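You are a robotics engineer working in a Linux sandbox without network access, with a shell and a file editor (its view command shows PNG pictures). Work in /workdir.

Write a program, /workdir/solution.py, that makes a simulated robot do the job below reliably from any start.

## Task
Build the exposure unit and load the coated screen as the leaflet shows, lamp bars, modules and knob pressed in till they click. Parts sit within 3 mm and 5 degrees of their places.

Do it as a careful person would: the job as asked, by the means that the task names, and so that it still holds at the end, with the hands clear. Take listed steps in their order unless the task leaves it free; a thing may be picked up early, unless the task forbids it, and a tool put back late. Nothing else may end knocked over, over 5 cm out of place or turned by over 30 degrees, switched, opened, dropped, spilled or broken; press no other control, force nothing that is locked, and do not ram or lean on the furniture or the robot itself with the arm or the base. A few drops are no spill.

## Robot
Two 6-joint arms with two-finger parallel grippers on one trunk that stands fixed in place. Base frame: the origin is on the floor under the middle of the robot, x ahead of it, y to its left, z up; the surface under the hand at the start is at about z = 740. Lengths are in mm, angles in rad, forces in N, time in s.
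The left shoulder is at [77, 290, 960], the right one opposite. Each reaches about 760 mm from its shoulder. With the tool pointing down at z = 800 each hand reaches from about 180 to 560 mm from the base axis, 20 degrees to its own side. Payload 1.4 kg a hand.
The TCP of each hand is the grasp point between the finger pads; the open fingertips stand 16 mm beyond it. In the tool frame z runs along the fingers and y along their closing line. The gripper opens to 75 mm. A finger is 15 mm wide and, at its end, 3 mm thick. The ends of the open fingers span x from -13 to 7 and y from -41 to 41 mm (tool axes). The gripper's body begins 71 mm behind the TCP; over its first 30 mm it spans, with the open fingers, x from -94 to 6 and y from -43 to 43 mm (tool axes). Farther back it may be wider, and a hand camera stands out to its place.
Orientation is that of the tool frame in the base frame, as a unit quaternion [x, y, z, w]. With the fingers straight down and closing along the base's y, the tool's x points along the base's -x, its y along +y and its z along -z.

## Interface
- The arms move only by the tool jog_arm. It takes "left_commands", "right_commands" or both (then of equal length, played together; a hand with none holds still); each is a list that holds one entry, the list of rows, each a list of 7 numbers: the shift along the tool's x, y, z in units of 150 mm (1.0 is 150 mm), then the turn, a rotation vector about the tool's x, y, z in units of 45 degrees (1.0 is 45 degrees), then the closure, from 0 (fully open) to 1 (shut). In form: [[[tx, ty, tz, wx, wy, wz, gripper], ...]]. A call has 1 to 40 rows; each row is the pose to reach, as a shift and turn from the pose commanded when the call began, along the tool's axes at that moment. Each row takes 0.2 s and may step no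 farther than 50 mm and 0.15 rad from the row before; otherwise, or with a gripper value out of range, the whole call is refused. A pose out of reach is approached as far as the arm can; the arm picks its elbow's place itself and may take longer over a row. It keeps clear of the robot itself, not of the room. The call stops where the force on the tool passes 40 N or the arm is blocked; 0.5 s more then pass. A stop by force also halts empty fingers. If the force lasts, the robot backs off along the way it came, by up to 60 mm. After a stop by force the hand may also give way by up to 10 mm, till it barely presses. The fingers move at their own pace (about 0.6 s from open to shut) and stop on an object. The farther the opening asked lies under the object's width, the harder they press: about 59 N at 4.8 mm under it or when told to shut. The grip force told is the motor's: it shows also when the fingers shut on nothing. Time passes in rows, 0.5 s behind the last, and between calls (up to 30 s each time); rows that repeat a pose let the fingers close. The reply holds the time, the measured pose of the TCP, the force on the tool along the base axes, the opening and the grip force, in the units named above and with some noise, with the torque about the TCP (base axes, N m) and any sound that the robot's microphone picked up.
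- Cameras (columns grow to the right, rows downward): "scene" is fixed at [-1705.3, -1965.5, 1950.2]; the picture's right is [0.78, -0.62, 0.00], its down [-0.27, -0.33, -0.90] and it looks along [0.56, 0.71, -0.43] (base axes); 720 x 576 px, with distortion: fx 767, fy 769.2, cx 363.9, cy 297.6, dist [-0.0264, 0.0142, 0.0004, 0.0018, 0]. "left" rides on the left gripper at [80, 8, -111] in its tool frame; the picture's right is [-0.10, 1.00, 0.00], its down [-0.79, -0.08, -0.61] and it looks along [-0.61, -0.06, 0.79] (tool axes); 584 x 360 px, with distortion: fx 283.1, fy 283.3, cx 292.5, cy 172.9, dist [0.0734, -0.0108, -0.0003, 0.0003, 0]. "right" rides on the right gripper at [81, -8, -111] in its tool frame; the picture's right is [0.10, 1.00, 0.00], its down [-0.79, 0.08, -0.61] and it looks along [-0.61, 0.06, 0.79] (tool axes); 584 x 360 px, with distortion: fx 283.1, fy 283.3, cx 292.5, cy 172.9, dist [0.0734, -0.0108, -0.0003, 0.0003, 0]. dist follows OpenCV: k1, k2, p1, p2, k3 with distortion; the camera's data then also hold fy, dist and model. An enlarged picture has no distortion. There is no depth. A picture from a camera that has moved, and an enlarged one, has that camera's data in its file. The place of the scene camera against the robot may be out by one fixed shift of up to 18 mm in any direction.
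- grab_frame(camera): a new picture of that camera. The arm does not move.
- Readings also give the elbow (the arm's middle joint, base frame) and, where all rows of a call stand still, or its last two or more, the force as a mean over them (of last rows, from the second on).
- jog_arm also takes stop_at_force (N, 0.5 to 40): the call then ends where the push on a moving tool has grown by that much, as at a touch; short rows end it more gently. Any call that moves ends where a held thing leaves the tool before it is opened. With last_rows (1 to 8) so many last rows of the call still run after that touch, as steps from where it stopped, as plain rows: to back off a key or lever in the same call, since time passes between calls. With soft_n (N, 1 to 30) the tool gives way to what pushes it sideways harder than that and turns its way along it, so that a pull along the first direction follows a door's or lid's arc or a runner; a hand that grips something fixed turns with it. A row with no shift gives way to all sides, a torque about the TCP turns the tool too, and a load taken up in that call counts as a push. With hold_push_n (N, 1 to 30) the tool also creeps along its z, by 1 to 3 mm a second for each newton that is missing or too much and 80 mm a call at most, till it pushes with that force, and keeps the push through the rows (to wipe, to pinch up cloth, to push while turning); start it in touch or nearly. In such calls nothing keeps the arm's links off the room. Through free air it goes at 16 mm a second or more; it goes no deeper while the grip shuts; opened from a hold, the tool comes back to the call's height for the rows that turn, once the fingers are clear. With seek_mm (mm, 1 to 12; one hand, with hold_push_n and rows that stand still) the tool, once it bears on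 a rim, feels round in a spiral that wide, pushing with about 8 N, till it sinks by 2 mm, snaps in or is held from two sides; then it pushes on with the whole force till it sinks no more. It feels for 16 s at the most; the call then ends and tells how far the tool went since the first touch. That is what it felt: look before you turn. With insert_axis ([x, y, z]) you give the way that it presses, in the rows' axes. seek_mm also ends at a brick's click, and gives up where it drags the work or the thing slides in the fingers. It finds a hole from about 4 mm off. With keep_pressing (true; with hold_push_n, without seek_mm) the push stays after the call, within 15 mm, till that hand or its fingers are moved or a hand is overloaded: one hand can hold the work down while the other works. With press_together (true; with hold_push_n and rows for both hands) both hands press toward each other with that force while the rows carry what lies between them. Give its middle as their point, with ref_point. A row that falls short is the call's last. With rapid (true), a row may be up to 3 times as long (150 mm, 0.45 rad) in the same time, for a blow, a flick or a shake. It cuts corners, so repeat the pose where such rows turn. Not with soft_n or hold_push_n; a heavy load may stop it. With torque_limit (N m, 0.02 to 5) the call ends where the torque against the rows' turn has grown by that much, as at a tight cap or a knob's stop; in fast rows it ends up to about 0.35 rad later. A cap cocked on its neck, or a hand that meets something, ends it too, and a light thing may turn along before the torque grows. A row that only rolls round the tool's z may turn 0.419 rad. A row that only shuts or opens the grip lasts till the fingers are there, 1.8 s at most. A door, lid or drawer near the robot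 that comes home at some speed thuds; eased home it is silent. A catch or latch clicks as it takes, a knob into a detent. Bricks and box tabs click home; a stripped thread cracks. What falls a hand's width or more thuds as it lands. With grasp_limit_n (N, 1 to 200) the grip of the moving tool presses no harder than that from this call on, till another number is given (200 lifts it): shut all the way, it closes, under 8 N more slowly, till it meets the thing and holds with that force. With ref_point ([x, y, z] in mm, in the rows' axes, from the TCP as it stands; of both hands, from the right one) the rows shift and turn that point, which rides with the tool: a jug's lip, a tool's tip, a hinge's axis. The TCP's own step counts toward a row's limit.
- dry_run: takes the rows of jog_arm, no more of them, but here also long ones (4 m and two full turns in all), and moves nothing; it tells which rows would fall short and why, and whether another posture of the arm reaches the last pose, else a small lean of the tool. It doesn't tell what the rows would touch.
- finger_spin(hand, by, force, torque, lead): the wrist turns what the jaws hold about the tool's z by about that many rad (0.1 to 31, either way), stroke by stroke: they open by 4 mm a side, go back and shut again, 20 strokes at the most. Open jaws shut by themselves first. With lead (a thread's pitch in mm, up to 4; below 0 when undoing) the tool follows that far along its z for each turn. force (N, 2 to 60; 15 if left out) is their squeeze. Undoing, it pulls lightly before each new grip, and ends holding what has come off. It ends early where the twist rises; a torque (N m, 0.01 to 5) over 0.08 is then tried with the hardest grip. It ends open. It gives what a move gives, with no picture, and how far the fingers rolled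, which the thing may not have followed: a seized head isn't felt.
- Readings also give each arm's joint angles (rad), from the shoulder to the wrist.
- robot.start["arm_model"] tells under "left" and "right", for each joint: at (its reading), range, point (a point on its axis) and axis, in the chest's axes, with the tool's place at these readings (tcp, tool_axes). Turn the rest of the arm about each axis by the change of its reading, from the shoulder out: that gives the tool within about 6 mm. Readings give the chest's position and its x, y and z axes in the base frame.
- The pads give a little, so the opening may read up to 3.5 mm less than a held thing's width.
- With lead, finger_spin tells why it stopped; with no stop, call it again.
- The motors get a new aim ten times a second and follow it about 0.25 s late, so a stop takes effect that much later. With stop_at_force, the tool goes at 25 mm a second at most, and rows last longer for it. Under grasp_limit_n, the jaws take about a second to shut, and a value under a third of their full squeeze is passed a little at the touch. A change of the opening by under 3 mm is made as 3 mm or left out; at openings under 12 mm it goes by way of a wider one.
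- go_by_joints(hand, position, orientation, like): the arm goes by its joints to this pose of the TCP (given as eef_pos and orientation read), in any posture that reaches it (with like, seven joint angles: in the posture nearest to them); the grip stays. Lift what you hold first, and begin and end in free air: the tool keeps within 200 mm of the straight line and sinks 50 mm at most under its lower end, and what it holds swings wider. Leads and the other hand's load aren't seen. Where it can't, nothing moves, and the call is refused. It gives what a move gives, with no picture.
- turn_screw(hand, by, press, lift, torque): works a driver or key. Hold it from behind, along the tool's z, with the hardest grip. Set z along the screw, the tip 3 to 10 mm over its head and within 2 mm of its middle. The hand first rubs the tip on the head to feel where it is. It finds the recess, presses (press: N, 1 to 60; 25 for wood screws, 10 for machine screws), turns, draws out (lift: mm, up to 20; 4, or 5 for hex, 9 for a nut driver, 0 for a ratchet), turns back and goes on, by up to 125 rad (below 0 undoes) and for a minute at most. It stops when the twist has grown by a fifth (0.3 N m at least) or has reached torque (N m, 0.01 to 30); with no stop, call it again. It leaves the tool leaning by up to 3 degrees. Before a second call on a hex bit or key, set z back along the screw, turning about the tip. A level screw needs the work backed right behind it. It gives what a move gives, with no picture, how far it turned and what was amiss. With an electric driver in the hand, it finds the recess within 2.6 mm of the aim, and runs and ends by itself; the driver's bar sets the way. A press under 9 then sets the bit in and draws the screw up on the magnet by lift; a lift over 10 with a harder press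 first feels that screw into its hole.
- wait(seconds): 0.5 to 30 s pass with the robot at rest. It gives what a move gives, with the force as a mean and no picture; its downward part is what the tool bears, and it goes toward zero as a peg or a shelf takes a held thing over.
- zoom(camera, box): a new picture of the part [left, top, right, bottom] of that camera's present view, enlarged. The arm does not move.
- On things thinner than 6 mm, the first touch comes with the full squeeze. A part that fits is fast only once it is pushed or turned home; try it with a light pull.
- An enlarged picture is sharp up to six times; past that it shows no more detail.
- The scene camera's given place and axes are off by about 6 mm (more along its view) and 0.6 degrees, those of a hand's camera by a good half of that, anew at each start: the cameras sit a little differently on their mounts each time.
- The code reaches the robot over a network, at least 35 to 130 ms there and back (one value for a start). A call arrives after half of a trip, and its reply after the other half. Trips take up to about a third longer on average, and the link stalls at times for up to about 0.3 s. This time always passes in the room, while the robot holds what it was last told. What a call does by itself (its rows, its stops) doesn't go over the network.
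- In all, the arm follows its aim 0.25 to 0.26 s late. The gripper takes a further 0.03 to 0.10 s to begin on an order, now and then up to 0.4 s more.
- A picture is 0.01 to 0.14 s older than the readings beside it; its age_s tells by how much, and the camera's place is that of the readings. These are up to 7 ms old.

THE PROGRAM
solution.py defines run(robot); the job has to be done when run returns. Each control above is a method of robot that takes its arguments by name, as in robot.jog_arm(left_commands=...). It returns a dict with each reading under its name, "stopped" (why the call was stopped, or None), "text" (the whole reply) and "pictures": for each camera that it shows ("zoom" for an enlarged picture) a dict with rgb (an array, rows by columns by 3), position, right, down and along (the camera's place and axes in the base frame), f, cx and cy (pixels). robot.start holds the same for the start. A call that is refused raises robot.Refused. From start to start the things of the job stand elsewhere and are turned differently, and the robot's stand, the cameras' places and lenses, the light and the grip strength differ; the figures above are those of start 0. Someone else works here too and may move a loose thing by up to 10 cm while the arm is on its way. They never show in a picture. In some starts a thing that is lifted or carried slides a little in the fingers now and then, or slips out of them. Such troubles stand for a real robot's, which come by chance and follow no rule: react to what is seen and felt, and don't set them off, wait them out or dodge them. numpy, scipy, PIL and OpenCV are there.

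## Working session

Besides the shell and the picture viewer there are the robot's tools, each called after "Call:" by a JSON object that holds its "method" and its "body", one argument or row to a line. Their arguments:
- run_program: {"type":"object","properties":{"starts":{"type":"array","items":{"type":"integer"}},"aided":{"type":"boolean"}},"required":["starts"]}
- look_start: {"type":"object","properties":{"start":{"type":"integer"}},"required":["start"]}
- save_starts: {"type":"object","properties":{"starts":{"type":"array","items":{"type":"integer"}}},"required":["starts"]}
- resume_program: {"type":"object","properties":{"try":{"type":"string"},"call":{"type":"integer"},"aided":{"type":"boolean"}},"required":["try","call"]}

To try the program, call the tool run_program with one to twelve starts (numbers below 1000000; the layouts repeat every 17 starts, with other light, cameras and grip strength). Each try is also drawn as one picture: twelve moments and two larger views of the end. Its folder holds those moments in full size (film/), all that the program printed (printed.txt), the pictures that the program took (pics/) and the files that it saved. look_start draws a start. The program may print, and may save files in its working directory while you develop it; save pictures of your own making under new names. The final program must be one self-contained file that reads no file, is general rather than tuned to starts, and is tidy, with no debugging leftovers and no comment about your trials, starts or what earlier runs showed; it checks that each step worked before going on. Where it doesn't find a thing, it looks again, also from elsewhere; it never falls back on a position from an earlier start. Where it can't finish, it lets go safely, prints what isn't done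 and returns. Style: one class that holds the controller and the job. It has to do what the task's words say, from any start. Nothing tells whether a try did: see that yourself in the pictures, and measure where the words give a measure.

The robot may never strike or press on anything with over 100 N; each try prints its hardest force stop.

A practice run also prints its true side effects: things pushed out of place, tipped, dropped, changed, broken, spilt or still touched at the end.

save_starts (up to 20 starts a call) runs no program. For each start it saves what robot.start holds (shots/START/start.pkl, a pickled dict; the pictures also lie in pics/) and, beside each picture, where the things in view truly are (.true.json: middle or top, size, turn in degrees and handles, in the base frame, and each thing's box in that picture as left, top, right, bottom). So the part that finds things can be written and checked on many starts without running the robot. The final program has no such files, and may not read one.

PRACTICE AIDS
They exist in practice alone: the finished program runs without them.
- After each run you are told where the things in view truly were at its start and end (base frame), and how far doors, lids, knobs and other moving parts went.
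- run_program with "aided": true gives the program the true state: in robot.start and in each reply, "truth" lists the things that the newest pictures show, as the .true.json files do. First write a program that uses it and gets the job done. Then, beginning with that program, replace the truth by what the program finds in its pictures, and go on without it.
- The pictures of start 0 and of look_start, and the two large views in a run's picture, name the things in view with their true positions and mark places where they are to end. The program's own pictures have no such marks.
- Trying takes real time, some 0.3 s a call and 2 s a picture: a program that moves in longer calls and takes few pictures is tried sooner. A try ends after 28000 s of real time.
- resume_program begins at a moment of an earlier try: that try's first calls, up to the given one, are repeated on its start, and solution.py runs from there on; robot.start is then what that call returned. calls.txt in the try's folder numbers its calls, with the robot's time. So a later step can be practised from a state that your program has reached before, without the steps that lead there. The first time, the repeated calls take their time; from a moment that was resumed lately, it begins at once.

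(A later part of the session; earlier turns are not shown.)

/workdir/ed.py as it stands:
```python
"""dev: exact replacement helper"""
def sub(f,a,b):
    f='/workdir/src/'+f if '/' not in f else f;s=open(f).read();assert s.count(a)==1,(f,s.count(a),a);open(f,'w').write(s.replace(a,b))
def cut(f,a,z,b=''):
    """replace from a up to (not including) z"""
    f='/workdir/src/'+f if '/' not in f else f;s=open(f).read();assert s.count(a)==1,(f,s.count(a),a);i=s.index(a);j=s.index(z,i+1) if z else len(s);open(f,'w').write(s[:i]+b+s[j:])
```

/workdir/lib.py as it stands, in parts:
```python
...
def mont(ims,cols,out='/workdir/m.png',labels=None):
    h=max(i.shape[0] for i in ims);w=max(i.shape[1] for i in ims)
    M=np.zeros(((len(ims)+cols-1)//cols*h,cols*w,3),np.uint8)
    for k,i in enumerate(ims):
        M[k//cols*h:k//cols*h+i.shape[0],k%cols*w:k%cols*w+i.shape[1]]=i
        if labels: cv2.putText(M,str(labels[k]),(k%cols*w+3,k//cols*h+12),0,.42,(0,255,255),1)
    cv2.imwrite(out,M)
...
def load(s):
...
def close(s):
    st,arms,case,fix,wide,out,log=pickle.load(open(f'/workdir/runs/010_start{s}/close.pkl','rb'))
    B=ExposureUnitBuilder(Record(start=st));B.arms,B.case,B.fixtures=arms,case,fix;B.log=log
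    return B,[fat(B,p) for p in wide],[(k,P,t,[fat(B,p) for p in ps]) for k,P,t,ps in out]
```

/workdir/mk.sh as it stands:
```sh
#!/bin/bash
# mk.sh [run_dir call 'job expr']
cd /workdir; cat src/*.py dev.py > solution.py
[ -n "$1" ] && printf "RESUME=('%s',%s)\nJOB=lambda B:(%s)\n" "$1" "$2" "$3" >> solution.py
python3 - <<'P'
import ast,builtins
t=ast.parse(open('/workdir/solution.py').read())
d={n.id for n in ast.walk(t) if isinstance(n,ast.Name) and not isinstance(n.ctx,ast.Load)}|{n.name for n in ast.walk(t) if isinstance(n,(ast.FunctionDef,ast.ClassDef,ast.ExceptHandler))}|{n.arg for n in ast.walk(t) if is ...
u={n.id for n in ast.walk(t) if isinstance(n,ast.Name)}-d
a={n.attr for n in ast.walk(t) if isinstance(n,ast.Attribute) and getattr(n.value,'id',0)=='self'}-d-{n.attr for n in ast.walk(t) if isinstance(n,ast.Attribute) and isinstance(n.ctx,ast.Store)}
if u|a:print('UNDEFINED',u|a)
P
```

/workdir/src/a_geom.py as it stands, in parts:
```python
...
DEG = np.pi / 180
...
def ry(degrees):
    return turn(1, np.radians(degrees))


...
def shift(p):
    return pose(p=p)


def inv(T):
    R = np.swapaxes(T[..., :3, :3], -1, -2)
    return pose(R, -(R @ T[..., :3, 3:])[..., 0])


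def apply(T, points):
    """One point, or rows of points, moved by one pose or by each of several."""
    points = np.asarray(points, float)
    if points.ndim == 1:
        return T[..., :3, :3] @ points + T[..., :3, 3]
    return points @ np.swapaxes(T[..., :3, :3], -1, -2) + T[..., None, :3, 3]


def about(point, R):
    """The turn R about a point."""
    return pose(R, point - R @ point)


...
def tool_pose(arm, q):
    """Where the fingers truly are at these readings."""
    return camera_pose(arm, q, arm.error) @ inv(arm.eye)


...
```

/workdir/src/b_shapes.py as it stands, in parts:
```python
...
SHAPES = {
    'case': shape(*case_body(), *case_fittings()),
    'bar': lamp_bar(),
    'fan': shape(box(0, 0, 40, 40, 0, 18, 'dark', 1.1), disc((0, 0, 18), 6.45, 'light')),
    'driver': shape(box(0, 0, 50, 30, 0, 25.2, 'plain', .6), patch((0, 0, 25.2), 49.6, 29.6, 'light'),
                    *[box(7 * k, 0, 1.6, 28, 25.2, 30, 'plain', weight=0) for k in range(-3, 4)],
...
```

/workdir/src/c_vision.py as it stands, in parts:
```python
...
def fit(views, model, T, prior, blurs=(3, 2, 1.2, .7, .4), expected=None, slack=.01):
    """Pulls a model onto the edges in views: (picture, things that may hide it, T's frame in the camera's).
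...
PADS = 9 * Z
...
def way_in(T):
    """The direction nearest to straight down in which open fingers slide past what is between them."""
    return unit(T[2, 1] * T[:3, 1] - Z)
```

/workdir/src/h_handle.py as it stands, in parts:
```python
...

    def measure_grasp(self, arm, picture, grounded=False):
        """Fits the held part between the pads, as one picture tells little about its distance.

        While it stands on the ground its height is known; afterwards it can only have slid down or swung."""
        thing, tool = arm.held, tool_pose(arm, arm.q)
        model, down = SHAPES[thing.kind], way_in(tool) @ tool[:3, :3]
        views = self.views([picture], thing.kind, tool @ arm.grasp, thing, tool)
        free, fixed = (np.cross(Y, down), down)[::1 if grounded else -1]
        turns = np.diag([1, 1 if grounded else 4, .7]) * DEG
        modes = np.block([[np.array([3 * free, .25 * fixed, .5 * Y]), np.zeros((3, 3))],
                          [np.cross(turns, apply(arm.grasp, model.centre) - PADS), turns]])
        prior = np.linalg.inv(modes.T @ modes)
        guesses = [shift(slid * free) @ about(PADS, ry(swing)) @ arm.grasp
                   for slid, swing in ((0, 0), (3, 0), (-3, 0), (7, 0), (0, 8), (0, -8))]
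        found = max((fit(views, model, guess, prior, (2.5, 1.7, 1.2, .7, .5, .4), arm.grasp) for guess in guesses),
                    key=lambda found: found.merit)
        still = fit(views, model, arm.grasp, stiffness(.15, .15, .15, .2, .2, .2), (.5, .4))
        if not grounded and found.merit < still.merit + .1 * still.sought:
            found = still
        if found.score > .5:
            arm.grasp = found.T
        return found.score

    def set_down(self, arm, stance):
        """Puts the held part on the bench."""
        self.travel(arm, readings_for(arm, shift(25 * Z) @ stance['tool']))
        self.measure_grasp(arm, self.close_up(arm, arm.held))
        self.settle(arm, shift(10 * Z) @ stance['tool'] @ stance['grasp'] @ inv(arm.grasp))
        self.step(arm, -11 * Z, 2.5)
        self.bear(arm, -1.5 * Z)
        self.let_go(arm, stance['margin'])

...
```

Call:
{"method": "resume_program", "body": {
  "try": "017_start3",
  "call": 361,
  "aided": true
}}

```text
start 3: the program ran to its end; ended at 770 s after 113 calls; force stops 0; side effects: uv fan is still touched; picture: runs/018_start3/film.png
truly, at the start (base frame, mm): exposure unit case middle [482.0, 48.0, 759.0], turned -94.0 degrees; corner post middle [387.0, 280.0, 780.0], turned 60.0 degrees; corner post middle [436.0, 266.0, 780.0], turned -89.0 degrees; corner post middle [314.0, 384.0, 771.0], turned -28.0 degrees; corner post middle [316.0, 233.0, 771.0], turned 72.0 degrees; framed glass pane middle [587.0, 412.0, 755.0], turned -79.0 degrees; coated screen middle [408.0, 393.0, 758.0], turned -89.0 degrees; pressure pad middle [623.0, -194.0, 780.0], turned -89.0 degrees; ring weight middle [658.0, -320.0, 760.0], turned -12.0 degrees; lamp bar middle [538.0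, -196.0, 757.0], turned -89.0 degrees; lamp bar middle [338.0, -146.0, 757.0], turned 103.0 degrees; lamp bar middle [450.0, -198.0, 757.0], turned -89.0 degrees; lamp bar middle [406.0, -198.0, 757.0], turned -89.0 degrees; lamp driver middle [337.0, -379.0, 764.0], turned -176.0 degrees; cooling fan middle [481.0, -293.0, 758.0], turned -179.0 degrees; switch module middle [554.0, -330.0, 760.0], turned -94.0 degrees
truly, at the end (base frame, mm): exposure unit case middle [407.0, 50.0, 759.0], turned -93.0 degrees; corner post middle [387.0, 280.0, 780.0], turned 60.0 degrees; corner post middle [436.0, 266.0, 780.0], turned -89.0 degrees; corner post middle [314.0, 384.0, 771.0], turned -28.0 degrees; corner post middle [316.0, 233.0, 771.0], turned 72.0 degrees; framed glass pane middle [587.0, 412.0, 755.0], turned -79.0 degrees; coated screen middle [408.0, 393.0, 758.0], turned -89.0 degrees; pressure pad middle [623.0, -194.0, 780.0], turned -89.0 degrees; ring weight middle [658.0, -320.0, 760.0], turned -12.0 degrees; lamp bar middle [391.0, 91.0, 760.0], turned -93.0 degrees; lamp bar middle [463.0, 87.0, 760.0], turned 87.0 degrees; lamp bar middle [355.0, 93.0, 760.0], turned -93.0 degrees; lamp bar middle [427.0, 89.0, 760.0], turned -93.0 degrees; cooling fan middle [417.0, -49.0, 784.0], turned 176.0 degrees; switch module middle [554.0, -330.0, 760.0], turned -94.0 degrees; parts board middle [504.0, -251.0, 744.0], turned -89.0 degrees
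Setback: the fan does not go in.
Traceback (most recent call last):
  File "solution.py", line 1615, in attempt
    self.insert(arm, seat)
    ~~~~~~~~~~~^^^^^^^^^^^
  File "solution.py", line 1675, in g
    try:r=f(s,*a,**k)
          ~^^^^^^^^^^
  File "solution.py", line 1514, in insert
    raise Setback(f'the {thing.kind} does not go in')
<run_path>.Setback: the fan does not go in

During handling of the above exception, another exception occurred:

Traceback (most recent call last):
  File "solution.py", line 1712, in dev_run
    job(B)
    ~~~^^^
  File "solution.py", line 1717, in <lambda>
    JOB=lambda B:(B.install(FITTING),B.move_case(shift(70*X)@B.case.T),B.install(LOADING))
                  ~~~~~~~~~^^^^^^^^^
  File "solution.py", line 1632, in install
    self.attempt(loose, self.open_seats(kind, places))
    ~~~~~~~~~~~~^^^^^^^^^^^^^^^^^^^^^^^^^^^^^^^^^^^^^^
  File "solution.py", line 1675, in g
    try:r=f(s,*a,**k)
          ~^^^^^^^^^^
  File "solution.py", line 1621, in attempt
    self.recover(thing)
    ~~~~~~~~~~~~^^^^^^^
  File "solution.py", line 1675, in g
    try:r=f(s,*a,**k)
          ~^^^^^^^^^^
  File "solution.py", line 1599, in recover
    raise NotImplementedError
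NotImplementedError
```

```bash
cd /workdir; head -75 runs/018_start3/log.txt | cut -c1-120
```

```text
361 -- state
361 plan fan 0.7 r@[483 -295 773] tilt7 ask0 m16 -> r@[417 -49 790] tilt7 ask0 m8
364 refit fan 1.00 n94 [0.5 0.5 -0.1 0.6 -0 0.1]
364 correct [-1.5 1.7 -1.4 0.8 0.4 -0.1]
368 grasp 0.97 n69 [0.8 0.2 -0.1 -0 -1.2 -0.2]
370 picked fan w 39.1 sag [-1.6 -0.3 -6.7 -0.1 0.5 0.1]
370 insert
373 see 0.73/0.94 [2.7 0.6 20.8 0.1 -0.7 0.3] true [416 -49 796] y177 T2
375 see 0.77/0.92 [0.8 0.6 9 0 -0.1 -0] true [414 -49 785] y177 T2
377 grasp 0.81 n69 [1.1 -0.2 -0.3 0.5 6.9 -0.2]
377 see 0.81/0.93 [-0.2 -3.2 9.4 -7 0 0.2] true [413 -50 784] y177 T2
379 grasp 0.85 n68 [0.9 -0.1 -2.4 0 -3.7 -0.2]
379 see 0.85/0.94 [-0.2 -0.6 13.4 1 -0.5 0.2] true [413 -49 786] y177 T2
381 see 0.88/0.93 [0.3 -0.4 10.9 0.5 0 0.2] true [414 -48 784] y176 T2
383 bear -4 [0.7 -1.9 3.8 0.3 -0.3 0.2] true [413 -50 777] y177 T1 F [-1.8, -0.3, 2.9] w 39.1
384 see 0.84/0.93 [0 -1.8 4.5 0.3 -0.3 0.2] true [413 -50 777] y177 T1
385 bear 0 [0.5 -3.8 6.8 -0 -0.2 0.2] true [414 -50 778] y177 T1 F [-1.2, -0.9, 0.1] w 39.1
388 see 0.76/0.91 [1.3 -2.1 9.8 0.1 -0.2 0] true [415 -50 782] y176 T1
390 see 0.77/0.91 [1.2 -0.7 8.6 -0 -0 -0.2] true [415 -48 781] y176 T1
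392 grasp 0.90 n68 [1.2 -0.4 -1.5 0.9 0 -0.3]
392 see 0.90/0.95 [-0 -2.4 9.6 -0 -0.8 0.4] true [413 -49 780] y176 T1
394 see 0.89/0.93 [1.1 0.3 11.3 0.4 -0.6 0] true [414 -46 782] y176 T1
396 see 0.88/0.92 [0 0.7 11.6 0 -0.1 -0.1] true [413 -46 782] y176 T1
398 bear -4 [0.7 0.2 10.2 0 -0.2 -0.3] true [413 -46 782] y176 T1 F [-2.4, -3.2, 3.2] w 39.0
399 see 0.89/0.93 [0.1 0.8 11.5 -0.1 -0.2 -0.1] true [413 -46 782] y176 T1
400 bear 0 [0 3.1 8.5 -0.2 -0.4 0] true [414 -45 782] y176 T1 F [-4.6, -3.9, 0.9] w 39.0
403 see 0.86/0.91 [1.2 -0.1 8.9 0.3 -0.2 -0.1] true [415 -49 783] y176 T2
405 see 0.70/0.91 [0.9 -0.8 9.4 0.1 -0.3 -0.2] true [414 -50 784] y176 T1
407 see 0.71/0.93 [-0.3 2.6 9.6 0.3 -0.1 0.2] true [413 -46 784] y176 T1
409 see 0.78/0.93 [-0.1 1.3 9.1 0 0.1 0.4] true [413 -47 783] y176 T1
411 bear -4 [0.5 -0.1 3.3 -0.4 0 0.5] true [414 -50 778] y176 T1 F [1.8, 2 3.1] w 39.0
412 see 0.88/0.93 [0.2 -1.3 3.8 -0.6 -0 0.5] true [414 -50 778] y176 T1
413 bear 0 [0.4 -2.6 5.4 -0.9 -0.2 0.6] true [414 -50 778] y177 T1 F [-3.7, -5 -0.5] w 39.0
416 see 0.70/0.90 [2.9 -1 10.5 0.1 -0.5 -0.3] true [416 -49 783] y176 T1
418 see 0.70/0.93 [-0.4 -2 7.2 0.1 0.3 -0.1] true [413 -50 780] y176 T1
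420 see 0.90/0.93 [0.3 -0.4 11 0.1 -0.2 0] true [414 -48 784] y176 T1
422 bear -4 [0.9 -3.2 4.1 -0.2 -0 -0.1] true [414 -50 778] y176 T1 F [-3.7, -3.3, 4.6] w 39.0
423 see 0.87/0.94 [0.3 -1.9 5 -0.3 -0.2 0.3] true [414 -50 778] y176 T1
424 bear 0 [0.5 -2 7.1 -0.5 -0.5 0.4] true [414 -50 778] y176 T1 F [0.6, 1.2, 0.5] w 39.0
427 grasp 0.92 n68 [1 0.5 -1 -0.9 0.3 0.4]
427 see 0.92/0.94 [1.5 -3 10.9 -0.2 0.6 -0.8] true [416 -50 782] y176 T1
429 see 0.89/0.94 [0.4 0.9 10.3 0 0.1 0.1] true [414 -46 782] y176 T1
431 grasp 0.89 n68 [1.1 -0.6 -1.6 1 0.1 -0.3]
431 see 0.89/0.94 [-0.3 -2.7 10.6 -0.4 -1 0.5] true [413 -49 780] y177 T0
433 see 0.87/0.94 [-0.2 0.4 12.1 0.1 -0.6 0.3] true [413 -46 782] y176 T1
435 see 0.78/0.94 [-1.1 0.1 12.2 -0.1 -0.2 0.3] true [412 -46 782] y176 T1
437 bear -4 [-0.6 -0.5 11.5 0 -0.5 0.1] true [412 -46 782] y176 T1 F [-0.3, -0.7, 4] w 39.0
438 see 0.84/0.93 [-1 0.1 12.1 -0 -0.5 0.3] true [412 -46 782] y176 T1
439 bear 0 [0 0.9 9.6 -0.1 -0.7 0.2] true [412 -46 782] y176 T1 F [-1.3, -1.5, -0.9] w 39.0
442 see 0.69/0.91 [-0 -1.2 8.2 0.1 -0.1 -0.1] true [413 -49 782] y176 T1
444 see 0.89/0.93 [1.4 -0 10.3 0.3 -0.1 0] true [415 -48 784] y176 T1
446 bear -4 [0.2 -1.8 3.2 -0.1 0.1 0.2] true [414 -50 778] y176 T1 F [3.3, 3.4, 2.9] w 39.0
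447 see 0.88/0.93 [0.2 -1.7 4.2 -0.1 0 0.2] true [414 -50 778] y176 T1
448 bear 0 [1.3 -4.3 6.1 -0.4 0 -0] true [414 -50 778] y176 T1 F [-1.3, -0.9, 0.9] w 39.0
451 grasp 0.94 n68 [1.2 0.2 -1.4 -0.6 -0.6 0.1]
451 see 0.94/0.93 [1.4 -2.8 10.6 0.4 0.4 -0.2] true [415 -50 782] y176 T1
453 see 0.89/0.93 [1.2 3.2 10.9 0.4 -0.2 0] true [415 -44 782] y176 T0
455 see 0.91/0.93 [0.4 2.3 10.9 0.2 -0.2 0] true [414 -45 782] y176 T0
457 bear -4 [0.6 2.6 9.9 0.2 -0.3 -0.1] true [414 -45 782] y176 T0 F [-6.6, -6.5, 4] w 39.0
458 see 0.88/0.93 [0.5 2.3 10.9 0 -0.3 0.1] true [414 -45 782] y176 T0
459 bear 0 [2.7 2.8 8.3 0 -0.6 -0] true [415 -44 782] y176 T0 F [1.4, 0.9, 0.5] w 39.0
462 see 0.81/0.92 [-0.3 0.2 8 0 -0.2 0.2] true [413 -49 783] y176 T0
464 see 0.68/0.92 [-0.5 -1.5 10.5 0.2 -0.1 0.1] true [413 -51 785] y176 T0
466 see 0.72/0.92 [0.4 -1.5 10.1 0 -0.2 0.1] true [414 -51 785] y176 T0
468 grasp 0.92 n67 [1.6 -0.2 -2.3 0.6 0.2 -0]
468 see 0.92/0.94 [0.1 -2.8 11.1 -0.3 -0.3 0.3] true [413 -50 783] y176 T1
470 bear -4 [0.8 -1.7 4.9 -0.1 -0.5 0.5] true [414 -50 778] y176 T1 F [-2.7, -1.8, 4.4] w 39.0
471 see 0.89/0.93 [0.4 -2.2 5.6 -0 -0.4 0.4] true [414 -50 778] y176 T1
472 bear 0 [0.3 -2.5 7.6 -0.3 -0.2 0.4] true [414 -50 779] y176 T1 F [-4.9, -4.3, -2] w 39.0
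474 SETBACK in insert the fan does not go in
474 recover
Traceback (most recent call last):
  File "solution.py", line 1615, in attempt
    self.insert(arm, seat)
    ~~~~~~~~~~~^^^^^^^^^^^
```

```bash
cd /workdir && python3 - <<'P'
import json,glob,collections
S=collections.defaultdict(collections.Counter)
for f in glob.glob('shots/*/pics/*.true.json')+glob.glob('shots/*/*.true.json'):
    d=json.load(open(f))
    for t in (d if isinstance(d,list) else d.get('things',[])): S[t['name']][tuple(t['size'])]+=1
for k,v in S.items():print(k,v.most_common(3))
print(t)
P
python3 show.py 018_start3 368,375,381,384 2 1.5; python3 - <<'P'
import cv2,numpy as np
m=cv2.imread('/workdir/m.png').astype(float);cv2.imwrite('/workdir/m.png',(255*(m/255)**.6).astype(np.uint8))
P
```

```text
exposure unit case [((280.0, 190.0, 38.0), 51)]
corner post [((16.0, 16.0, 63.0), 198)]
framed glass pane [((186.0, 156.0, 12.0), 51)]
coated screen [((154.0, 124.0, 18.0), 51)]
pressure pad [((120.0, 90.0, 62.0), 51)]
ring weight [((52.0, 52.0, 22.0), 51)]
lamp bar [((120.0, 14.0, 16.0), 204)]
lamp driver [((50.0, 30.0, 30.0), 51)]
cooling fan [((40.0, 40.0, 18.0), 51)]
switch module [((24.0, 24.0, 23.0), 51)]
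timer knob [((22.0, 22.0, 19.0), 6)]
{'name': 'switch module', 'centre': [445.0, -191.0, 760.0], 'size': [24.0, 24.0, 23.0], 'yaw': -173.0, 'tilt': 0, 'foot_top_z': [749.0, 772.0], 'box': [96, 181, 124, 203]}
```

View /workdir/m.png

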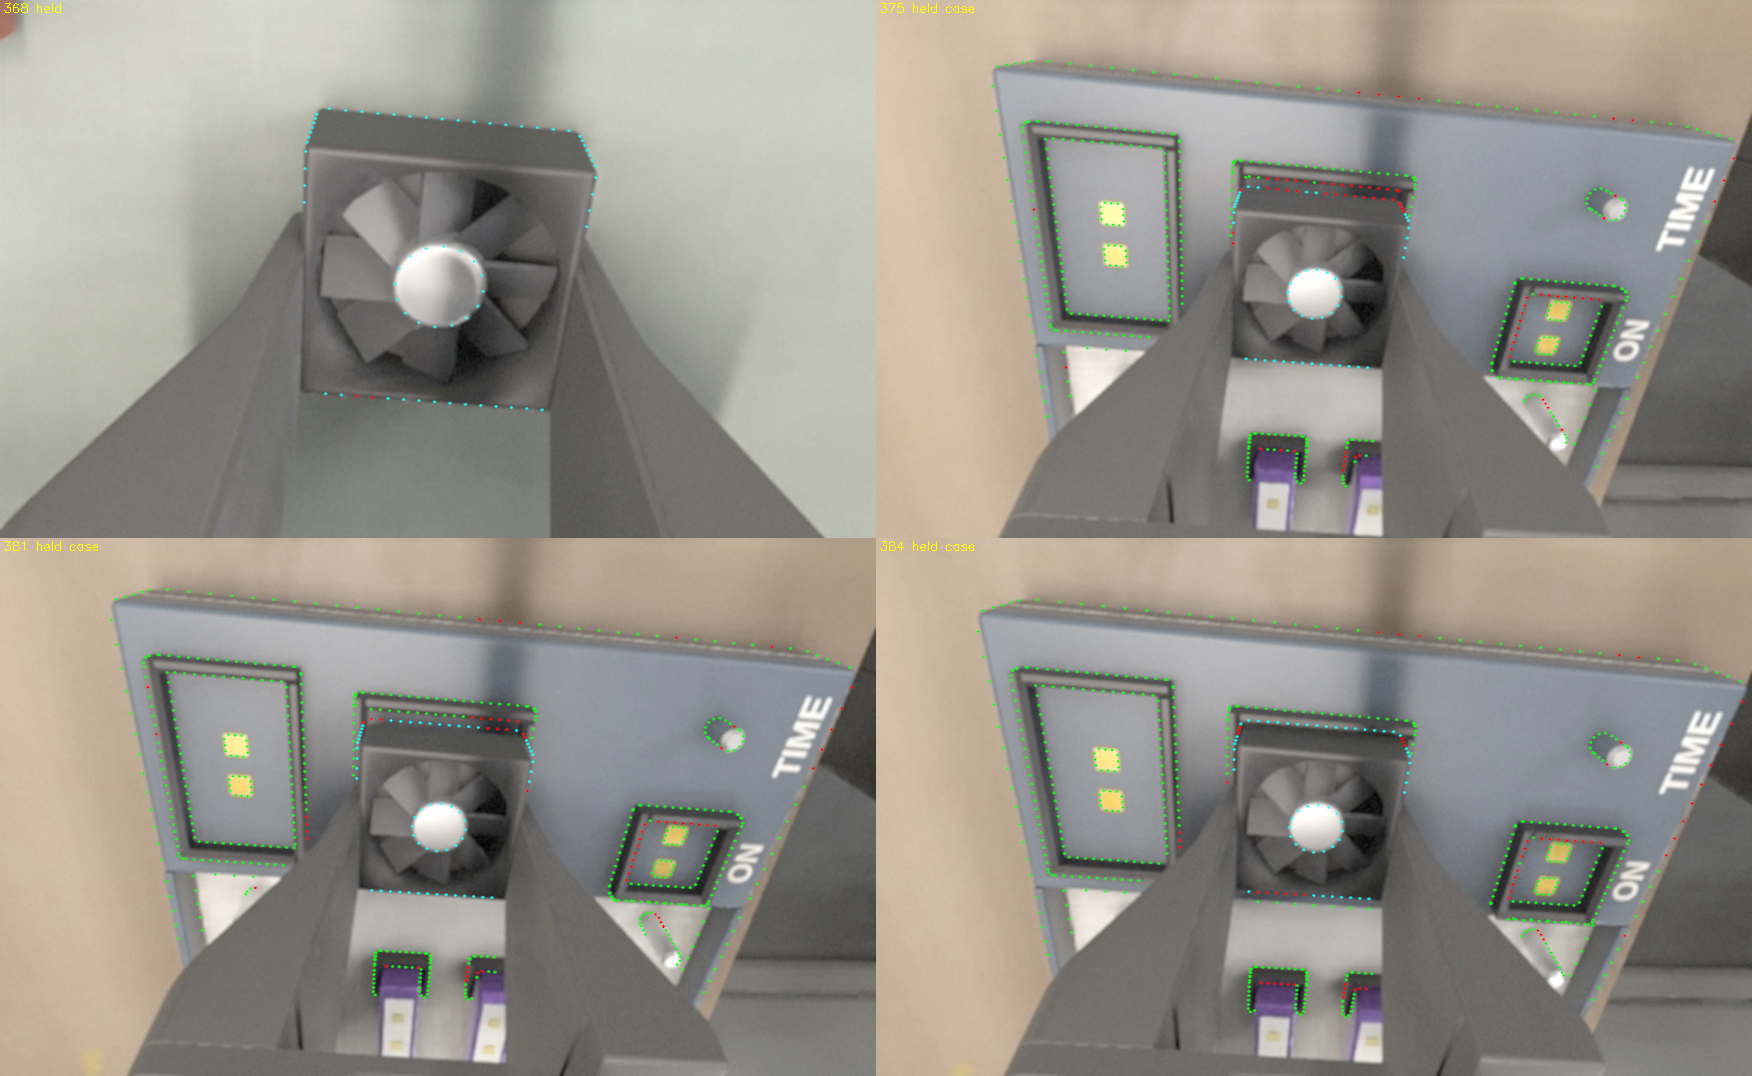

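```bash
cd /workdir && python3 - <<'P'
from ed import *
cut('h_handle.py',"    def measure_grasp(self","    def set_down",'''    def measure_grasp(self, arm, picture, grounded=False):
        """Fits the held part between the pads, where one picture tells little about its distance.

        While it stands on the ground its height is known; afterwards a change has to show clearly to be believed."""
        thing, tool = arm.held, tool_pose(arm, arm.q)
        model, down = SHAPES[thing.kind], way_in(tool) @ tool[:3, :3]
        views, level = self.views([picture], thing.kind, tool @ arm.grasp, thing, tool), np.cross(Y, down)

        def trial(doubt, slides, turns, *guesses):
            turns = np.diag(turns) * DEG
            modes = np.block([[np.diag(slides) @ [level, Y, down], np.zeros((3, 3))],
                              [np.cross(turns, apply(arm.grasp, model.centre) - PADS), turns]])
            fits = [fit(views, model, guess @ arm.grasp, np.linalg.inv(modes.T @ modes),
                        (2.5, 1.7, 1.2, .7, .5, .4), arm.grasp) for guess in (np.eye(4), *guesses)]
            return [(found.merit - doubt, found) for found in fits]

        along = shift(np.outer([-3, 3], level))
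        if grounded:
            trials = trial(0, (3, .5, .1), (.5, .5, .7), *along)
        else:
            trials = [*trial(0, (.03, .1, .03), (.1, .1, .1)),
                      *trial(4, (.03, .1, 4), (.1, .1, .1), *shift(np.outer([-3, 3, 7], down))),
                      *trial(13, (2, .5, 2), (2, 5, 1), *along, *(about(PADS, ry(swing)) for swing in (-18, -8, 8, 18)))]
        found = max(trials, key=lambda entry: entry[0])[1]
        if found.score > .5:
            arm.grasp = found.T
        return found.score

''')
P
./mk.sh 017_start3 361 'B.install(FITTING),B.move_case(shift(70*X)@B.case.T),B.install(LOADING)'
```

```text
(no output)
```

Call:
{"method": "resume_program", "body": {
  "try": "017_start3",
  "call": 361,
  "aided": true
}}

```text
start 3: the program ran to its end; ended at 724 s after 59 calls; force stops 0; side effects: uv case is still touched; picture: runs/019_start3/film.png
truly, at the start (base frame, mm): exposure unit case middle [482.0, 48.0, 759.0], turned -94.0 degrees; corner post middle [387.0, 280.0, 780.0], turned 60.0 degrees; corner post middle [436.0, 266.0, 780.0], turned -89.0 degrees; corner post middle [314.0, 384.0, 771.0], turned -28.0 degrees; corner post middle [316.0, 233.0, 771.0], turned 72.0 degrees; framed glass pane middle [587.0, 412.0, 755.0], turned -79.0 degrees; coated screen middle [408.0, 393.0, 758.0], turned -89.0 degrees; pressure pad middle [623.0, -194.0, 780.0], turned -89.0 degrees; ring weight middle [658.0, -320.0, 760.0], turned -12.0 degrees; lamp bar middle [538.0, -196.0, 757.0], turned -89.0 degrees; lamp bar middle [338.0, -146.0, 757.0], turned 103.0 degrees; lamp bar middle [450.0, -198.0, 757.0], turned -89.0 degrees; lamp bar middle [406.0, -198.0, 757.0], turned -89.0 degrees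; lamp driver middle [337.0, -379.0, 764.0], turned -176.0 degrees; cooling fan middle [481.0, -293.0, 758.0], turned -179.0 degrees; switch module middle [554.0, -330.0, 760.0], turned -94.0 degrees
truly, at the end (base frame, mm): exposure unit case middle [407.0, 50.0, 759.0], turned -93.0 degrees; corner post middle [387.0, 280.0, 780.0], turned 60.0 degrees; corner post middle [436.0, 266.0, 780.0], turned -89.0 degrees; corner post middle [314.0, 384.0, 771.0], turned -28.0 degrees; corner post middle [316.0, 233.0, 771.0], turned 72.0 degrees; framed glass pane middle [587.0, 412.0, 755.0], turned -79.0 degrees; coated screen middle [408.0, 393.0, 758.0], turned -89.0 degrees; pressure pad middle [623.0, -194.0, 780.0], turned -89.0 degrees; ring weight middle [658.0, -320.0, 760.0], turned -12.0 degrees; lamp bar middle [391.0, 91.0, 760.0], turned -93.0 degrees; lamp bar middle [463.0, 87.0, 760.0], turned 87.0 degrees; lamp bar middle [356.0, 93.0, 760.0], turned -93.0 degrees; lamp bar middle [427.0, 89.0, 760.0], turned -93.0 degrees; cooling fan middle [414.0, -50.0, 776.0], turned 177.0 degrees; switch module middle [554.0, -330.0, 760.0], turned -94.0 degrees; parts board middle [504.0, -251.0, 744.0], turned -89.0 degrees
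Setback: the fan does not go in.
Traceback (most recent call last):
  File "solution.py", line 1620, in attempt
    self.insert(arm, seat)
    ~~~~~~~~~~~^^^^^^^^^^^
  File "solution.py", line 1680, in g
    try:r=f(s,*a,**k)
          ~^^^^^^^^^^
  File "solution.py", line 1519, in insert
    raise Setback(f'the {thing.kind} does not go in')
<run_path>.Setback: the fan does not go in

During handling of the above exception, another exception occurred:

Traceback (most recent call last):
  File "solution.py", line 1717, in dev_run
    job(B)
    ~~~^^^
  File "solution.py", line 1722, in <lambda>
    JOB=lambda B:(B.install(FITTING),B.move_case(shift(70*X)@B.case.T),B.install(LOADING))
                  ~~~~~~~~~^^^^^^^^^
  File "solution.py", line 1637, in install
    self.attempt(loose, self.open_seats(kind, places))
    ~~~~~~~~~~~~^^^^^^^^^^^^^^^^^^^^^^^^^^^^^^^^^^^^^^
  File "solution.py", line 1680, in g
    try:r=f(s,*a,**k)
          ~^^^^^^^^^^
  File "solution.py", line 1626, in attempt
    self.recover(thing)
    ~~~~~~~~~~~~^^^^^^^
  File "solution.py", line 1680, in g
    try:r=f(s,*a,**k)
          ~^^^^^^^^^^
  File "solution.py", line 1604, in recover
    raise NotImplementedError
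NotImplementedError
```

```bash
cd /workdir; grep -v '^ ' runs/019_start3/log.txt | cut -c1-120; python3 show.py 019_start3 379-420 3
```

```text
361 -- state
361 plan fan 0.7 r@[483 -295 773] tilt7 ask0 m16 -> r@[417 -49 790] tilt7 ask0 m8
364 refit fan 1.00 n94 [0.6 0.4 -0.1 0.6 -0 0.2]
364 correct [-0 0.7 -0.5 0.5 -0 -0.2]
368 grasp 0.99 n67 [-0.3 0.2 -0.1 -0.1 -0.6 -0.2]
370 picked fan w 39.1 sag [-2.4 -0.6 -6.9 -0.2 0.6 0.2]
370 insert
373 see 0.75/0.93 [2 0.5 20.2 -0.2 -0.3 0.2] true [416 -50 796] y177 T1
375 grasp 0.93 n68 [4.8 -0.8 -6.6 -0.1 -0 -0.4]
375 see 0.93/0.94 [0.4 -4 14.7 -0.1 -0 0.5] true [414 -51 784] y177 T1
377 grasp 0.82 n68 [-0.1 0.1 0.6 0 0 0]
377 see 0.82/0.93 [2.1 1.2 12.5 0.3 -0.4 -0.2] true [416 -45 782] y176 T1
379 see 0.92/0.94 [1.3 0.7 12.5 0.3 -0.3 -0] true [415 -46 782] y176 T1
381 see 0.92/0.94 [0.6 -0.1 12.5 0 -0.2 0.1] true [414 -47 782] y176 T1
383 see 0.92/0.94 [0.8 0 12.5 -0 -0.3 0] true [414 -46 782] y176 T1
385 see 0.91/0.93 [1.2 0.9 12.6 0 -0.5 -0.1] true [415 -46 782] y176 T1
388 bear -4 [0.4 0.9 12.5 0.3 -0.3 0.2] true [414 -46 782] y177 T1 F [1.6, 2.1, 3.7] w 39.1
389 see 0.92/0.95 [0.8 0.2 12.5 0.1 -0.4 0.3] true [414 -46 782] y177 T1
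390 bear 0 [1.2 0.3 9.4 -0.1 -0.4 0.2] true [414 -46 782] y177 T1 F [-1.6, -1.5, 0.2] w 39.1
393 grasp 0.89 n66 [0.2 0.1 -1 0 0 -0]
393 see 0.89/0.94 [0.9 0.3 10.1 0 -0.2 0.3] true [414 -48 783] y177 T1
395 see 0.86/0.93 [0.4 -0.4 11.4 0.3 -0.3 -0.1] true [414 -49 784] y176 T1
397 bear -4 [1.5 -0.9 3.4 0.2 -0.2 -0.1] true [414 -50 776] y176 T1 F [0.7, 0.7, 4.9] w 39.1
398 see 0.84/0.93 [-0.1 -1.5 3.6 -0 -0.1 0.1] true [414 -50 776] y176 T1
401 bear -9 [-0.9 -2 2.2 -0.2 0.2 0.1] true [414 -50 776] y176 T1 F [2.5, 2.6, 8.1] w 39.1
402 bear -14 [-1.2 -1.1 0.7 0.1 0.4 0.4] true [414 -50 776] y177 T1 F [-0.8, -1 13.7] w 39.1
403 bear -19 [-1.4 -1.8 -0.3 0.1 0.7 0.3] true [414 -50 776] y177 T1 F [-5.5, -4.6, 18.2] w 39.1
404 bear -24 [-2 -1.3 -1 0.4 0.7 0.3] true [414 -50 776] y177 T1 F [1.6, 1.8, 23.2] w 39.1
405 bear 0 [-0.4 -2.7 3.6 0 0.4 0.5] true [414 -50 776] y177 T1 F [2.4, 3.9, 1.3] w 39.1
408 bear -12 [-1.1 -0.4 1.7 0.4 0.4 0.6] true [414 -50 776] y177 T0 F [-1.2, -1.1, 10] w 39.0
409 bear -20 [-1.9 -0.7 0 0.3 0.7 0.5] true [414 -50 776] y177 T0 F [-0.6, 0.2, 19.1] w 39.0
410 bear -25 [-1.5 -0.9 -0.6 0.4 0.7 0.4] true [414 -50 776] y177 T0 F [-1.7, -2.2, 23.5] w 39.0
411 bear -29 [-3.3 -1.3 -2.2 0.2 1 0.5] true [414 -50 776] y177 T0 F [0.5, 1.2, 28.3] w 39.0
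412 bear 0 [0.2 -2.6 4 -0 0.1 0.6] true [414 -50 776] y177 T0 F [2.5, 3.3, 1] w 39.0
415 bear -15 [-1 -2.3 -0.8 0.2 0.7 0.6] true [414 -50 776] y177 T0 F [-3.6, -3.1, 13.5] w 46.4
416 bear -24 [-1.9 -0.8 -2.4 0.3 0.7 0.6] true [414 -50 776] y177 T0 F [-1.1, 0.2, 22.5] w 46.4
417 bear -29 [-2.9 -2.4 -4.1 0.2 0.9 0.5] true [414 -50 776] y177 T0 F [1.7, 2.9, 27.1] w 46.4
418 bear -33 [-5.1 -3 -8.7 -0.1 1.4 0.6] true [414 -50 776] y177 T0 F [-0.7, -0.4, 30.7] w 46.4
419 bear 0 [-0.7 -3.1 1 -0.1 0.3 0.7] true [414 -50 776] y177 T0 F [-3.7, -2 2.5] w 46.6
420 SETBACK in insert the fan does not go in
420 recover
Traceback (most recent call last):
<run_path>.Setback: the fan does not go in

During handling of the above exception, another exception occurred:

Traceback (most recent call last):
NotImplementedError
420 end; cpu 4
```

```bash
cd /workdir && cat lib.py; ls runs pics tmp old | head -120
```

```text
"""dev: loads the helper part of the program + drawing"""
import os,pickle,time,sys,glob
os.environ.setdefault('OMP_NUM_THREADS','1')
SRC=''.join(open(f).read() for f in sorted(glob.glob('/workdir/src/*.py')));open('/workdir/tmp/all.py','w').write(SRC);exec(compile(SRC,'/workdir/tmp/all.py','exec'))
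np.set_printoptions(precision=2,suppress=True,linewidth=170)
def draw(pic,results,sc=1.5,crop=False):
    im=cv2.resize(pic.rgb[...,::-1],None,fx=sc,fy=sc,interpolation=cv2.INTER_CUBIC);U=[]
    for r in results:
        for m in r.matches:
            if m.picture is pic:
                for u,g in zip(m.pixels,m.found): U.append(u*sc);cv2.circle(im,tuple((((u+.5)*sc-.5)*16).astype(int)),11,(0,255,0) if g>.5 else (0,0,255),-1,cv2.LINE_AA,4)
    if crop and U:
        lo=np.maximum(np.min(U,0)-25,0).astype(int);hi=(np.max(U,0)+25).astype(int);im=im[lo[1]:hi[1],lo[0]:hi[0]]
        k=crop/max(im.shape);im=cv2.resize(im,None,fx=k,fy=k,interpolation=cv2.INTER_AREA)
    return im
def mont(ims,cols,out='/workdir/m.png',labels=None):
    h=max(i.shape[0] for i in ims);w=max(i.shape[1] for i in ims)
    M=np.zeros(((len(ims)+cols-1)//cols*h,cols*w,3),np.uint8)
    for k,i in enumerate(ims):
        M[k//cols*h:k//cols*h+i.shape[0],k%cols*w:k%cols*w+i.shape[1]]=i
        if labels: cv2.putText(M,str(labels[k]),(k%cols*w+3,k//cols*h+12),0,.42,(0,255,255),1)
    cv2.imwrite(out,M)
KIND={'exposure unit case':'case','lamp bar':'bar','cooling fan':'fan','lamp driver':'driver','timer knob':'knob','switch module':'switch','corner post':'post','framed glass pane':'pane','coated screen':'screen','pressure pad':'pad','ring weight':'weight'}
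def load(s):
    f=f'/workdir/tmp/cal{s}.pkl'
    st,D=pickle.load(open(f'/workdir/runs/009_start{s}/survey.pkl','rb'));B=ExposureUnitBuilder(Record(start=st));P=[]
    for d in D:
        a=B.arms[d['h']];a.width=d['w'];p=B.develop(a,d['pic']);p.kind=d['kind'];P.append(p)
    truth=list({(t['name'],tuple(t['centre'])):t for d in D+[st] for t in d['truth']}.values())
    if not os.path.exists(f):
        c=[t for t in truth if 'case' in t['name']][0]
        for p in P: B.sight_case(p,pose(rz(c['yaw']),c['centre']))
        for a in B.arms.values(): B.solve_eye(a,P)
        B.solve_arms(P);pickle.dump((B.case,[(a.error,a.eye) for a in B.arms.values()]),open(f,'wb'))
    B.case,E=pickle.load(open(f,'rb'))
    for a,e in zip(B.arms.values(),E): a.error,a.eye=e;a.calibrated=True
    for p in P: B.register(p)
    return B,P,truth
def refine(fn,P0,groups,sd,iters=5,blurs=(1,.6,.4),first=None):
    """groups: Record(views,T,prior,expected,arg). fn(P,arg)->shape"""
    P=np.array(P0,float);sd=np.broadcast_to(sd,P.shape)*1.
    for it in range(iters):
        H=np.diag(sd**-2);g=(P0-P)/sd**2;rs=[];cache={}
        for G in groups:
            if G.arg not in cache: cache[G.arg]=fn(P,G.arg),[fn(P+1e-3*e,G.arg) for e in np.eye(len(P))]
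            M,dM=cache[G.arg];f=G.f=fit(G.views,M,G.T,G.prior,first if first and it<2 else blurs,G.expected);G.T=f.T
            A=G.prior.copy();B=0;b=G.prior@difference(G.expected,G.T,M.centre)
            for m in f.matches:
                eye=inv(m.A@f.T)[:3,3];p0,_,i0=outline(M,eye)
                def pts(N):
                    p,_,i=outline(N,eye);o=np.full((max(len(N.edges),len(M.edges)),3),np.nan);o[i]=p
                    return o[m.index] if len(N.edges)==len(M.edges) else o[m.index]*np.nan
                p0=pts(M);K=np.array([np.nan_to_num(((pts(N)-p0)*(m.pull@f.T[:3,:3])).sum(1)/1e-3) for N in dM]).T
                J=np.c_[m.pull,np.cross(apply(f.T,m.points)-apply(f.T,M.centre),m.pull)];w=m.found*m.weight/m.variance
                A+=(J.T*w)@J;B=B+(K.T*w)@J;b+=(J.T*w)@m.miss;H+=(K.T*w)@K;g+=(K.T*w)@m.miss;rs.append((np.sqrt(np.average(m.miss**2,weights=w+1e-9)),f.score))
            if f.matches:H-=B@np.linalg.solve(A,B.T);g-=B@np.linalg.solve(A,b)
        d=np.linalg.solve(H,g);P+=d/max(1,np.abs(d).max()/3)
    print('rms,score',np.mean(rs,0));return P,np.sqrt(np.diag(np.linalg.inv(H)))
def fat(B,p):
    p=Record(**vars(p));p.arm=B.arms[p.arm];p.image=cv2.GaussianBlur(p.rgb.astype(np.float32),(0,0),.8);return B.register(p)
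def close(s):
    st,arms,case,fix,wide,out,log=pickle.load(open(f'/workdir/runs/010_start{s}/close.pkl','rb'))
    B=ExposureUnitBuilder(Record(start=st));B.arms,B.case,B.fixtures=arms,case,fix;B.log=log
    return B,[fat(B,p) for p in wide],[(k,P,t,[fat(B,p) for p in ps]) for k,P,t,ps in out]
old:
ak.py
ba.py
ex1.py
ex2.py
ex3.py
ex4.py
ex5.py
ex_base.py
kin.py
t.py
t2.py
t3.py
t4.py
t5.py
t6.py
vis.py

pics:

runs:
002_start1
003_start1
004_start1
005_start1
006_start10
006_start12
006_start4
007_start2
008_start2
009_start0
009_start1
009_start13
009_start14
009_start15
009_start16
009_start5
009_start6
009_start7
009_start9
010_start0
010_start13
010_start16
010_start5
010_start6
010_start8
011_start16
012_start16
013_start16
014_start16
015_start3
016_start3
017_start3
018_start3
019_start3

tmp:
all.py
cal0.pkl
cal1.pkl
cal13.pkl
cal14.pkl
cal15.pkl
cal16.pkl
cal5.pkl
cal6.pkl
cal7.pkl
cal9.pkl
fits.pkl
fits2.pkl
o1
o2
obs0.pkl
obs1.pkl
obs13.pkl
obs14.pkl
obs15.pkl
obs16.pkl
obs5.pkl
obs6.pkl
obs7.pkl
obs9.pkl
th0.pkl
th1.pkl
th13.pkl
th14.pkl
th15.pkl
th16.pkl
th5.pkl
th6.pkl
th7.pkl
th9.pkl
things0.pkl
things13.pkl
things16.pkl
things5.pkl
```

```bash
cd /workdir && cat > t11.py <<'P'
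from lib import *
ims=[];L=[]
for s in (0,5,6,8,13,16):
    B,w,out=close(s)
    for k,P,t,ps in out:
        if k=='fan':
            for p in ps: ims.append((255*(p.rgb[30:330,142:442,::-1]/255.)**.55).astype(np.uint8));L.append(f"{s} y{t['yaw']}")
mont(ims,6,labels=L)
P
python3 t11.py
```

```text
(no output)
```

View /workdir/m.png

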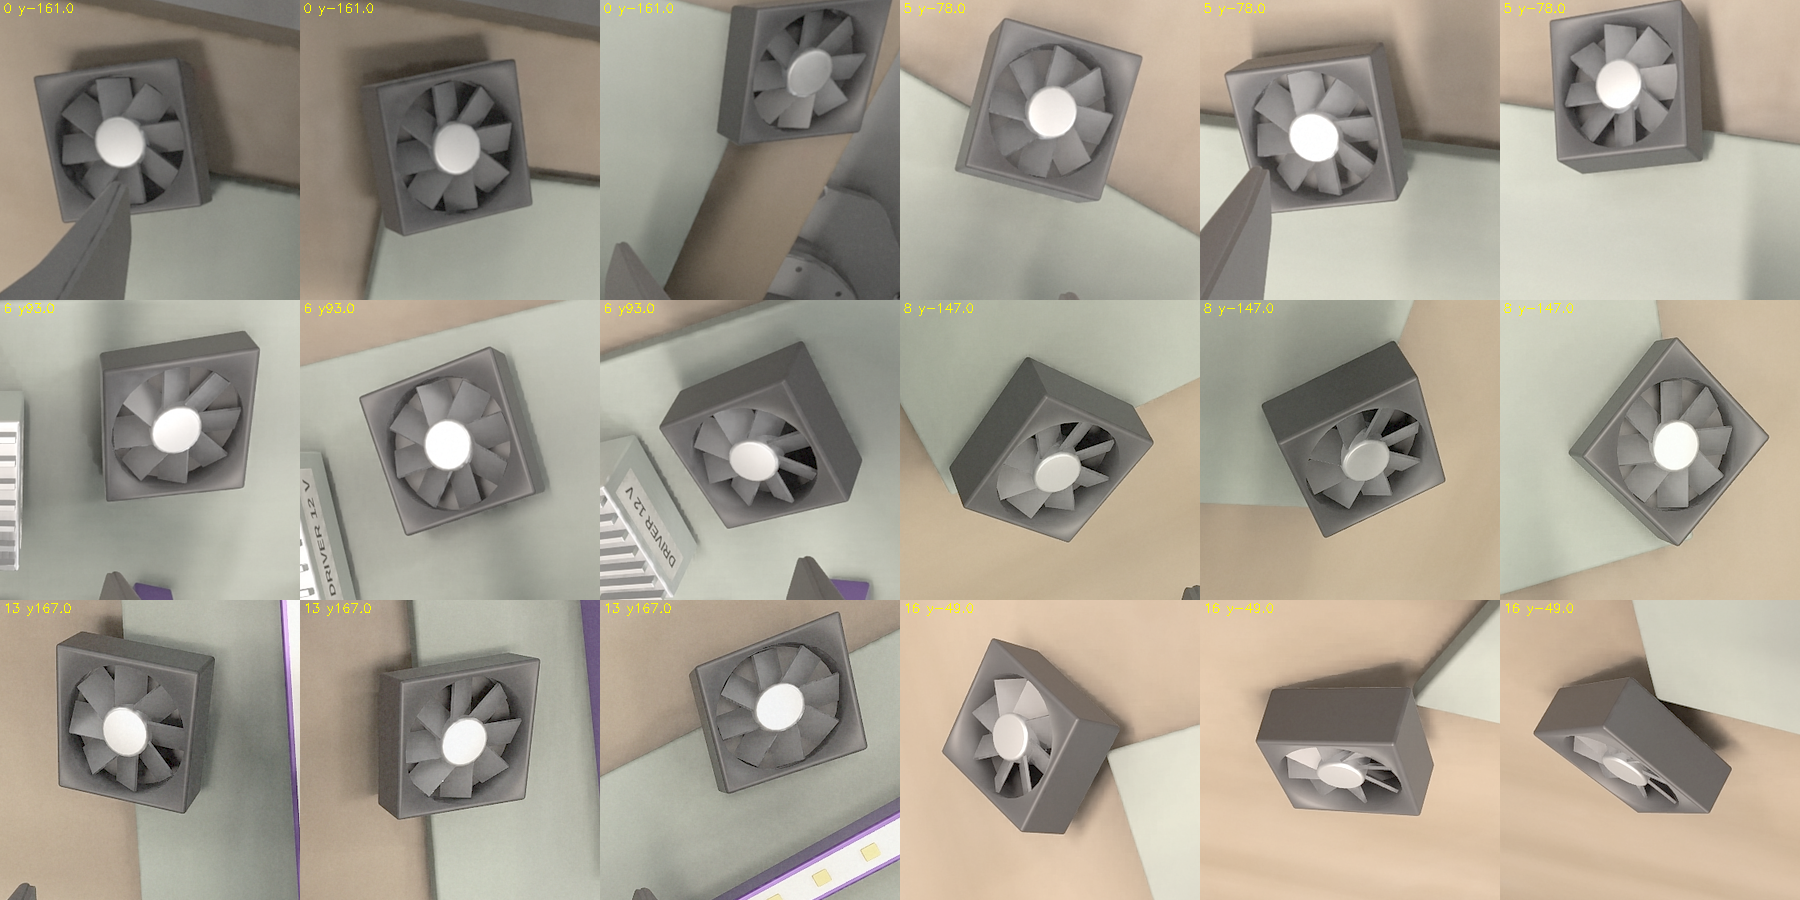

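```bash
cd /workdir && for r in 002 003 004 005; do echo $r; ls runs/${r}_start1 runs/${r}_start1/pics | tr '\n' ' '; echo; done; cat mont.py; cat old/ex1.py | head -40
```

```text
002
runs/002_start1: pics  runs/002_start1/pics: 000_left.json 000_left.png 000_right.json 000_right.png 000_scene.json 000_scene.png 
003
runs/003_start1: calls.txt film film.png pics printed.txt solution.py  runs/003_start1/pics: 000_left.json 000_left.png 000_right.json 000_right.png 000_scene.json 000_scene.png 001_zoom.json 001_zoom.png 002_zoom.json 002_zoom.png 003_zoom.json 003_zoom.png 005_left.json 005_left.png 006_zoom.json 006_zoom.png 
004
runs/004_start1: calls.txt film film.png pics printed.txt solution.py  runs/004_start1/pics: 000_left.json 000_left.png 000_right.json 000_right.png 000_scene.json 000_scene.png 002_left.json 002_left.png 003_zoom.json 003_zoom.png 004_zoom.json 004_zoom.png 005_zoom.json 005_zoom.png 006_zoom.json 006_zoom.png 007_zoom.json 007_zoom.png 008_zoom.json 008_zoom.png 
005
runs/005_start1: calls.txt film film.png pics printed.txt solution.py  runs/005_start1/pics: 000_left.json 000_left.png 000_right.json 000_right.png 000_scene.json 000_scene.png 002_left.json 002_left.png 003_zoom.json 003_zoom.png 004_zoom.json 004_zoom.png 005_zoom.json 005_zoom.png 007_zoom.json 007_zoom.png 010_zoom.json 010_zoom.png 011_zoom.json 011_zoom.png 013_zoom.json 013_zoom.png 014_zoom.json 014_zoom.png 016_zoom.json 016_zoom.png 019_left.json 019_left.png 020_zoom.json 020_zoom.png 021_zoom.json 021_zoom.png 025_right.json 025_right.png 026_zoom.json 026_zoom.png 027_zoom.json 027_zoom.png 028_zoom.json 028_zoom.png 029_zoom.json 029_zoom.png 031_zoom.json 031_zoom.png 033_zoom.json 033_zoom.png 035_zoom.json 035_zoom.png 038_zoom.json 038_zoom.png 040_zoom.json 040_zoom.png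 042_zoom.json 042_zoom.png 
import sys,cv2,numpy as np
# usage: mont.py out cols scale rot files...
out,cols,sc,rot=sys.argv[1],int(sys.argv[2]),float(sys.argv[3]),int(sys.argv[4])
ims=[cv2.imread(f) for f in sys.argv[5:]]
if rot: ims=[cv2.rotate(i,cv2.ROTATE_180) for i in ims]
ims=[cv2.resize(i,None,fx=sc,fy=sc,interpolation=cv2.INTER_AREA if sc<1 else cv2.INTER_CUBIC) for i in ims]
h=max(i.shape[0] for i in ims);w=max(i.shape[1] for i in ims)
rows=(len(ims)+cols-1)//cols
M=np.zeros((rows*h,cols*w,3),np.uint8)
for k,i in enumerate(ims):
    i=i.copy()
    p=sys.argv[5+k].split('/')
    cv2.putText(i,(p[1] if len(p)>2 else '')+' '+p[-1][:-4],(3,12),0,0.4,(0,255,255),1)
    M[k//cols*h:k//cols*h+i.shape[0],k%cols*w:k%cols*w+i.shape[1]]=i
cv2.imwrite(out,M)
def run(robot):
    e=Ex(robot)
    t=time.time()
    e.view('left',[533,80,750],300); print(e.last['text'], list(e.last['pictures']), time.time()-t, e.cmd['left'][:3,3])
    robot.grab_frame(camera='left')
    e.zoomat('left',[533,80,750],110)
    e.zoomat('left',[490,130,750],45)
    e.zoomat('left',[490,30,750],45)
    e.view('left',[400,205,750],230)
    e.zoomat('left',[400,205,760],55)
    e.view('left',[552,382,755],280)
    e.zoomat('left',[552,382,755],110)
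    e.zoomat('left',[480,320,755],35)
    e.view('left',[363,396,758],260)
    e.zoomat('left',[363,396,755],95)
    e.zoomat('left',[330,250,755],70)
    e.view('left',[415,195,748],230,yaw=-70)
    e.zoomat('left',[400,205,760],55)
    e.move('left',pose(ry(-45)@DOWN,[520,40,1000]))
    robot.grab_frame(camera='left')
    for x in (150,270): robot.zoom(camera='left',box=[x,110,x+146,200])
    e.move('left',pose(DOWN,[300,350,960]))
    e.view('right',[533,-60,760],280)
    robot.grab_frame(camera='right')
    e.zoomat('right',[533,-60,760],90)
    e.zoomat('right',[465,-60,765],35)
    e.zoomat('right',[560,-60,765],45)
    e.zoomat('right',[570,-190,775],70)
    for P,hf in (([465,-190,757],45),([498,-306,764],35),([343,-261,758],35),([422,-398,747],60),([624,-380,757],35),([560,-390,757],35)):
        e.view('right',P,240); e.zoomat('right',P,hf)
    print(time.time()-t)
```

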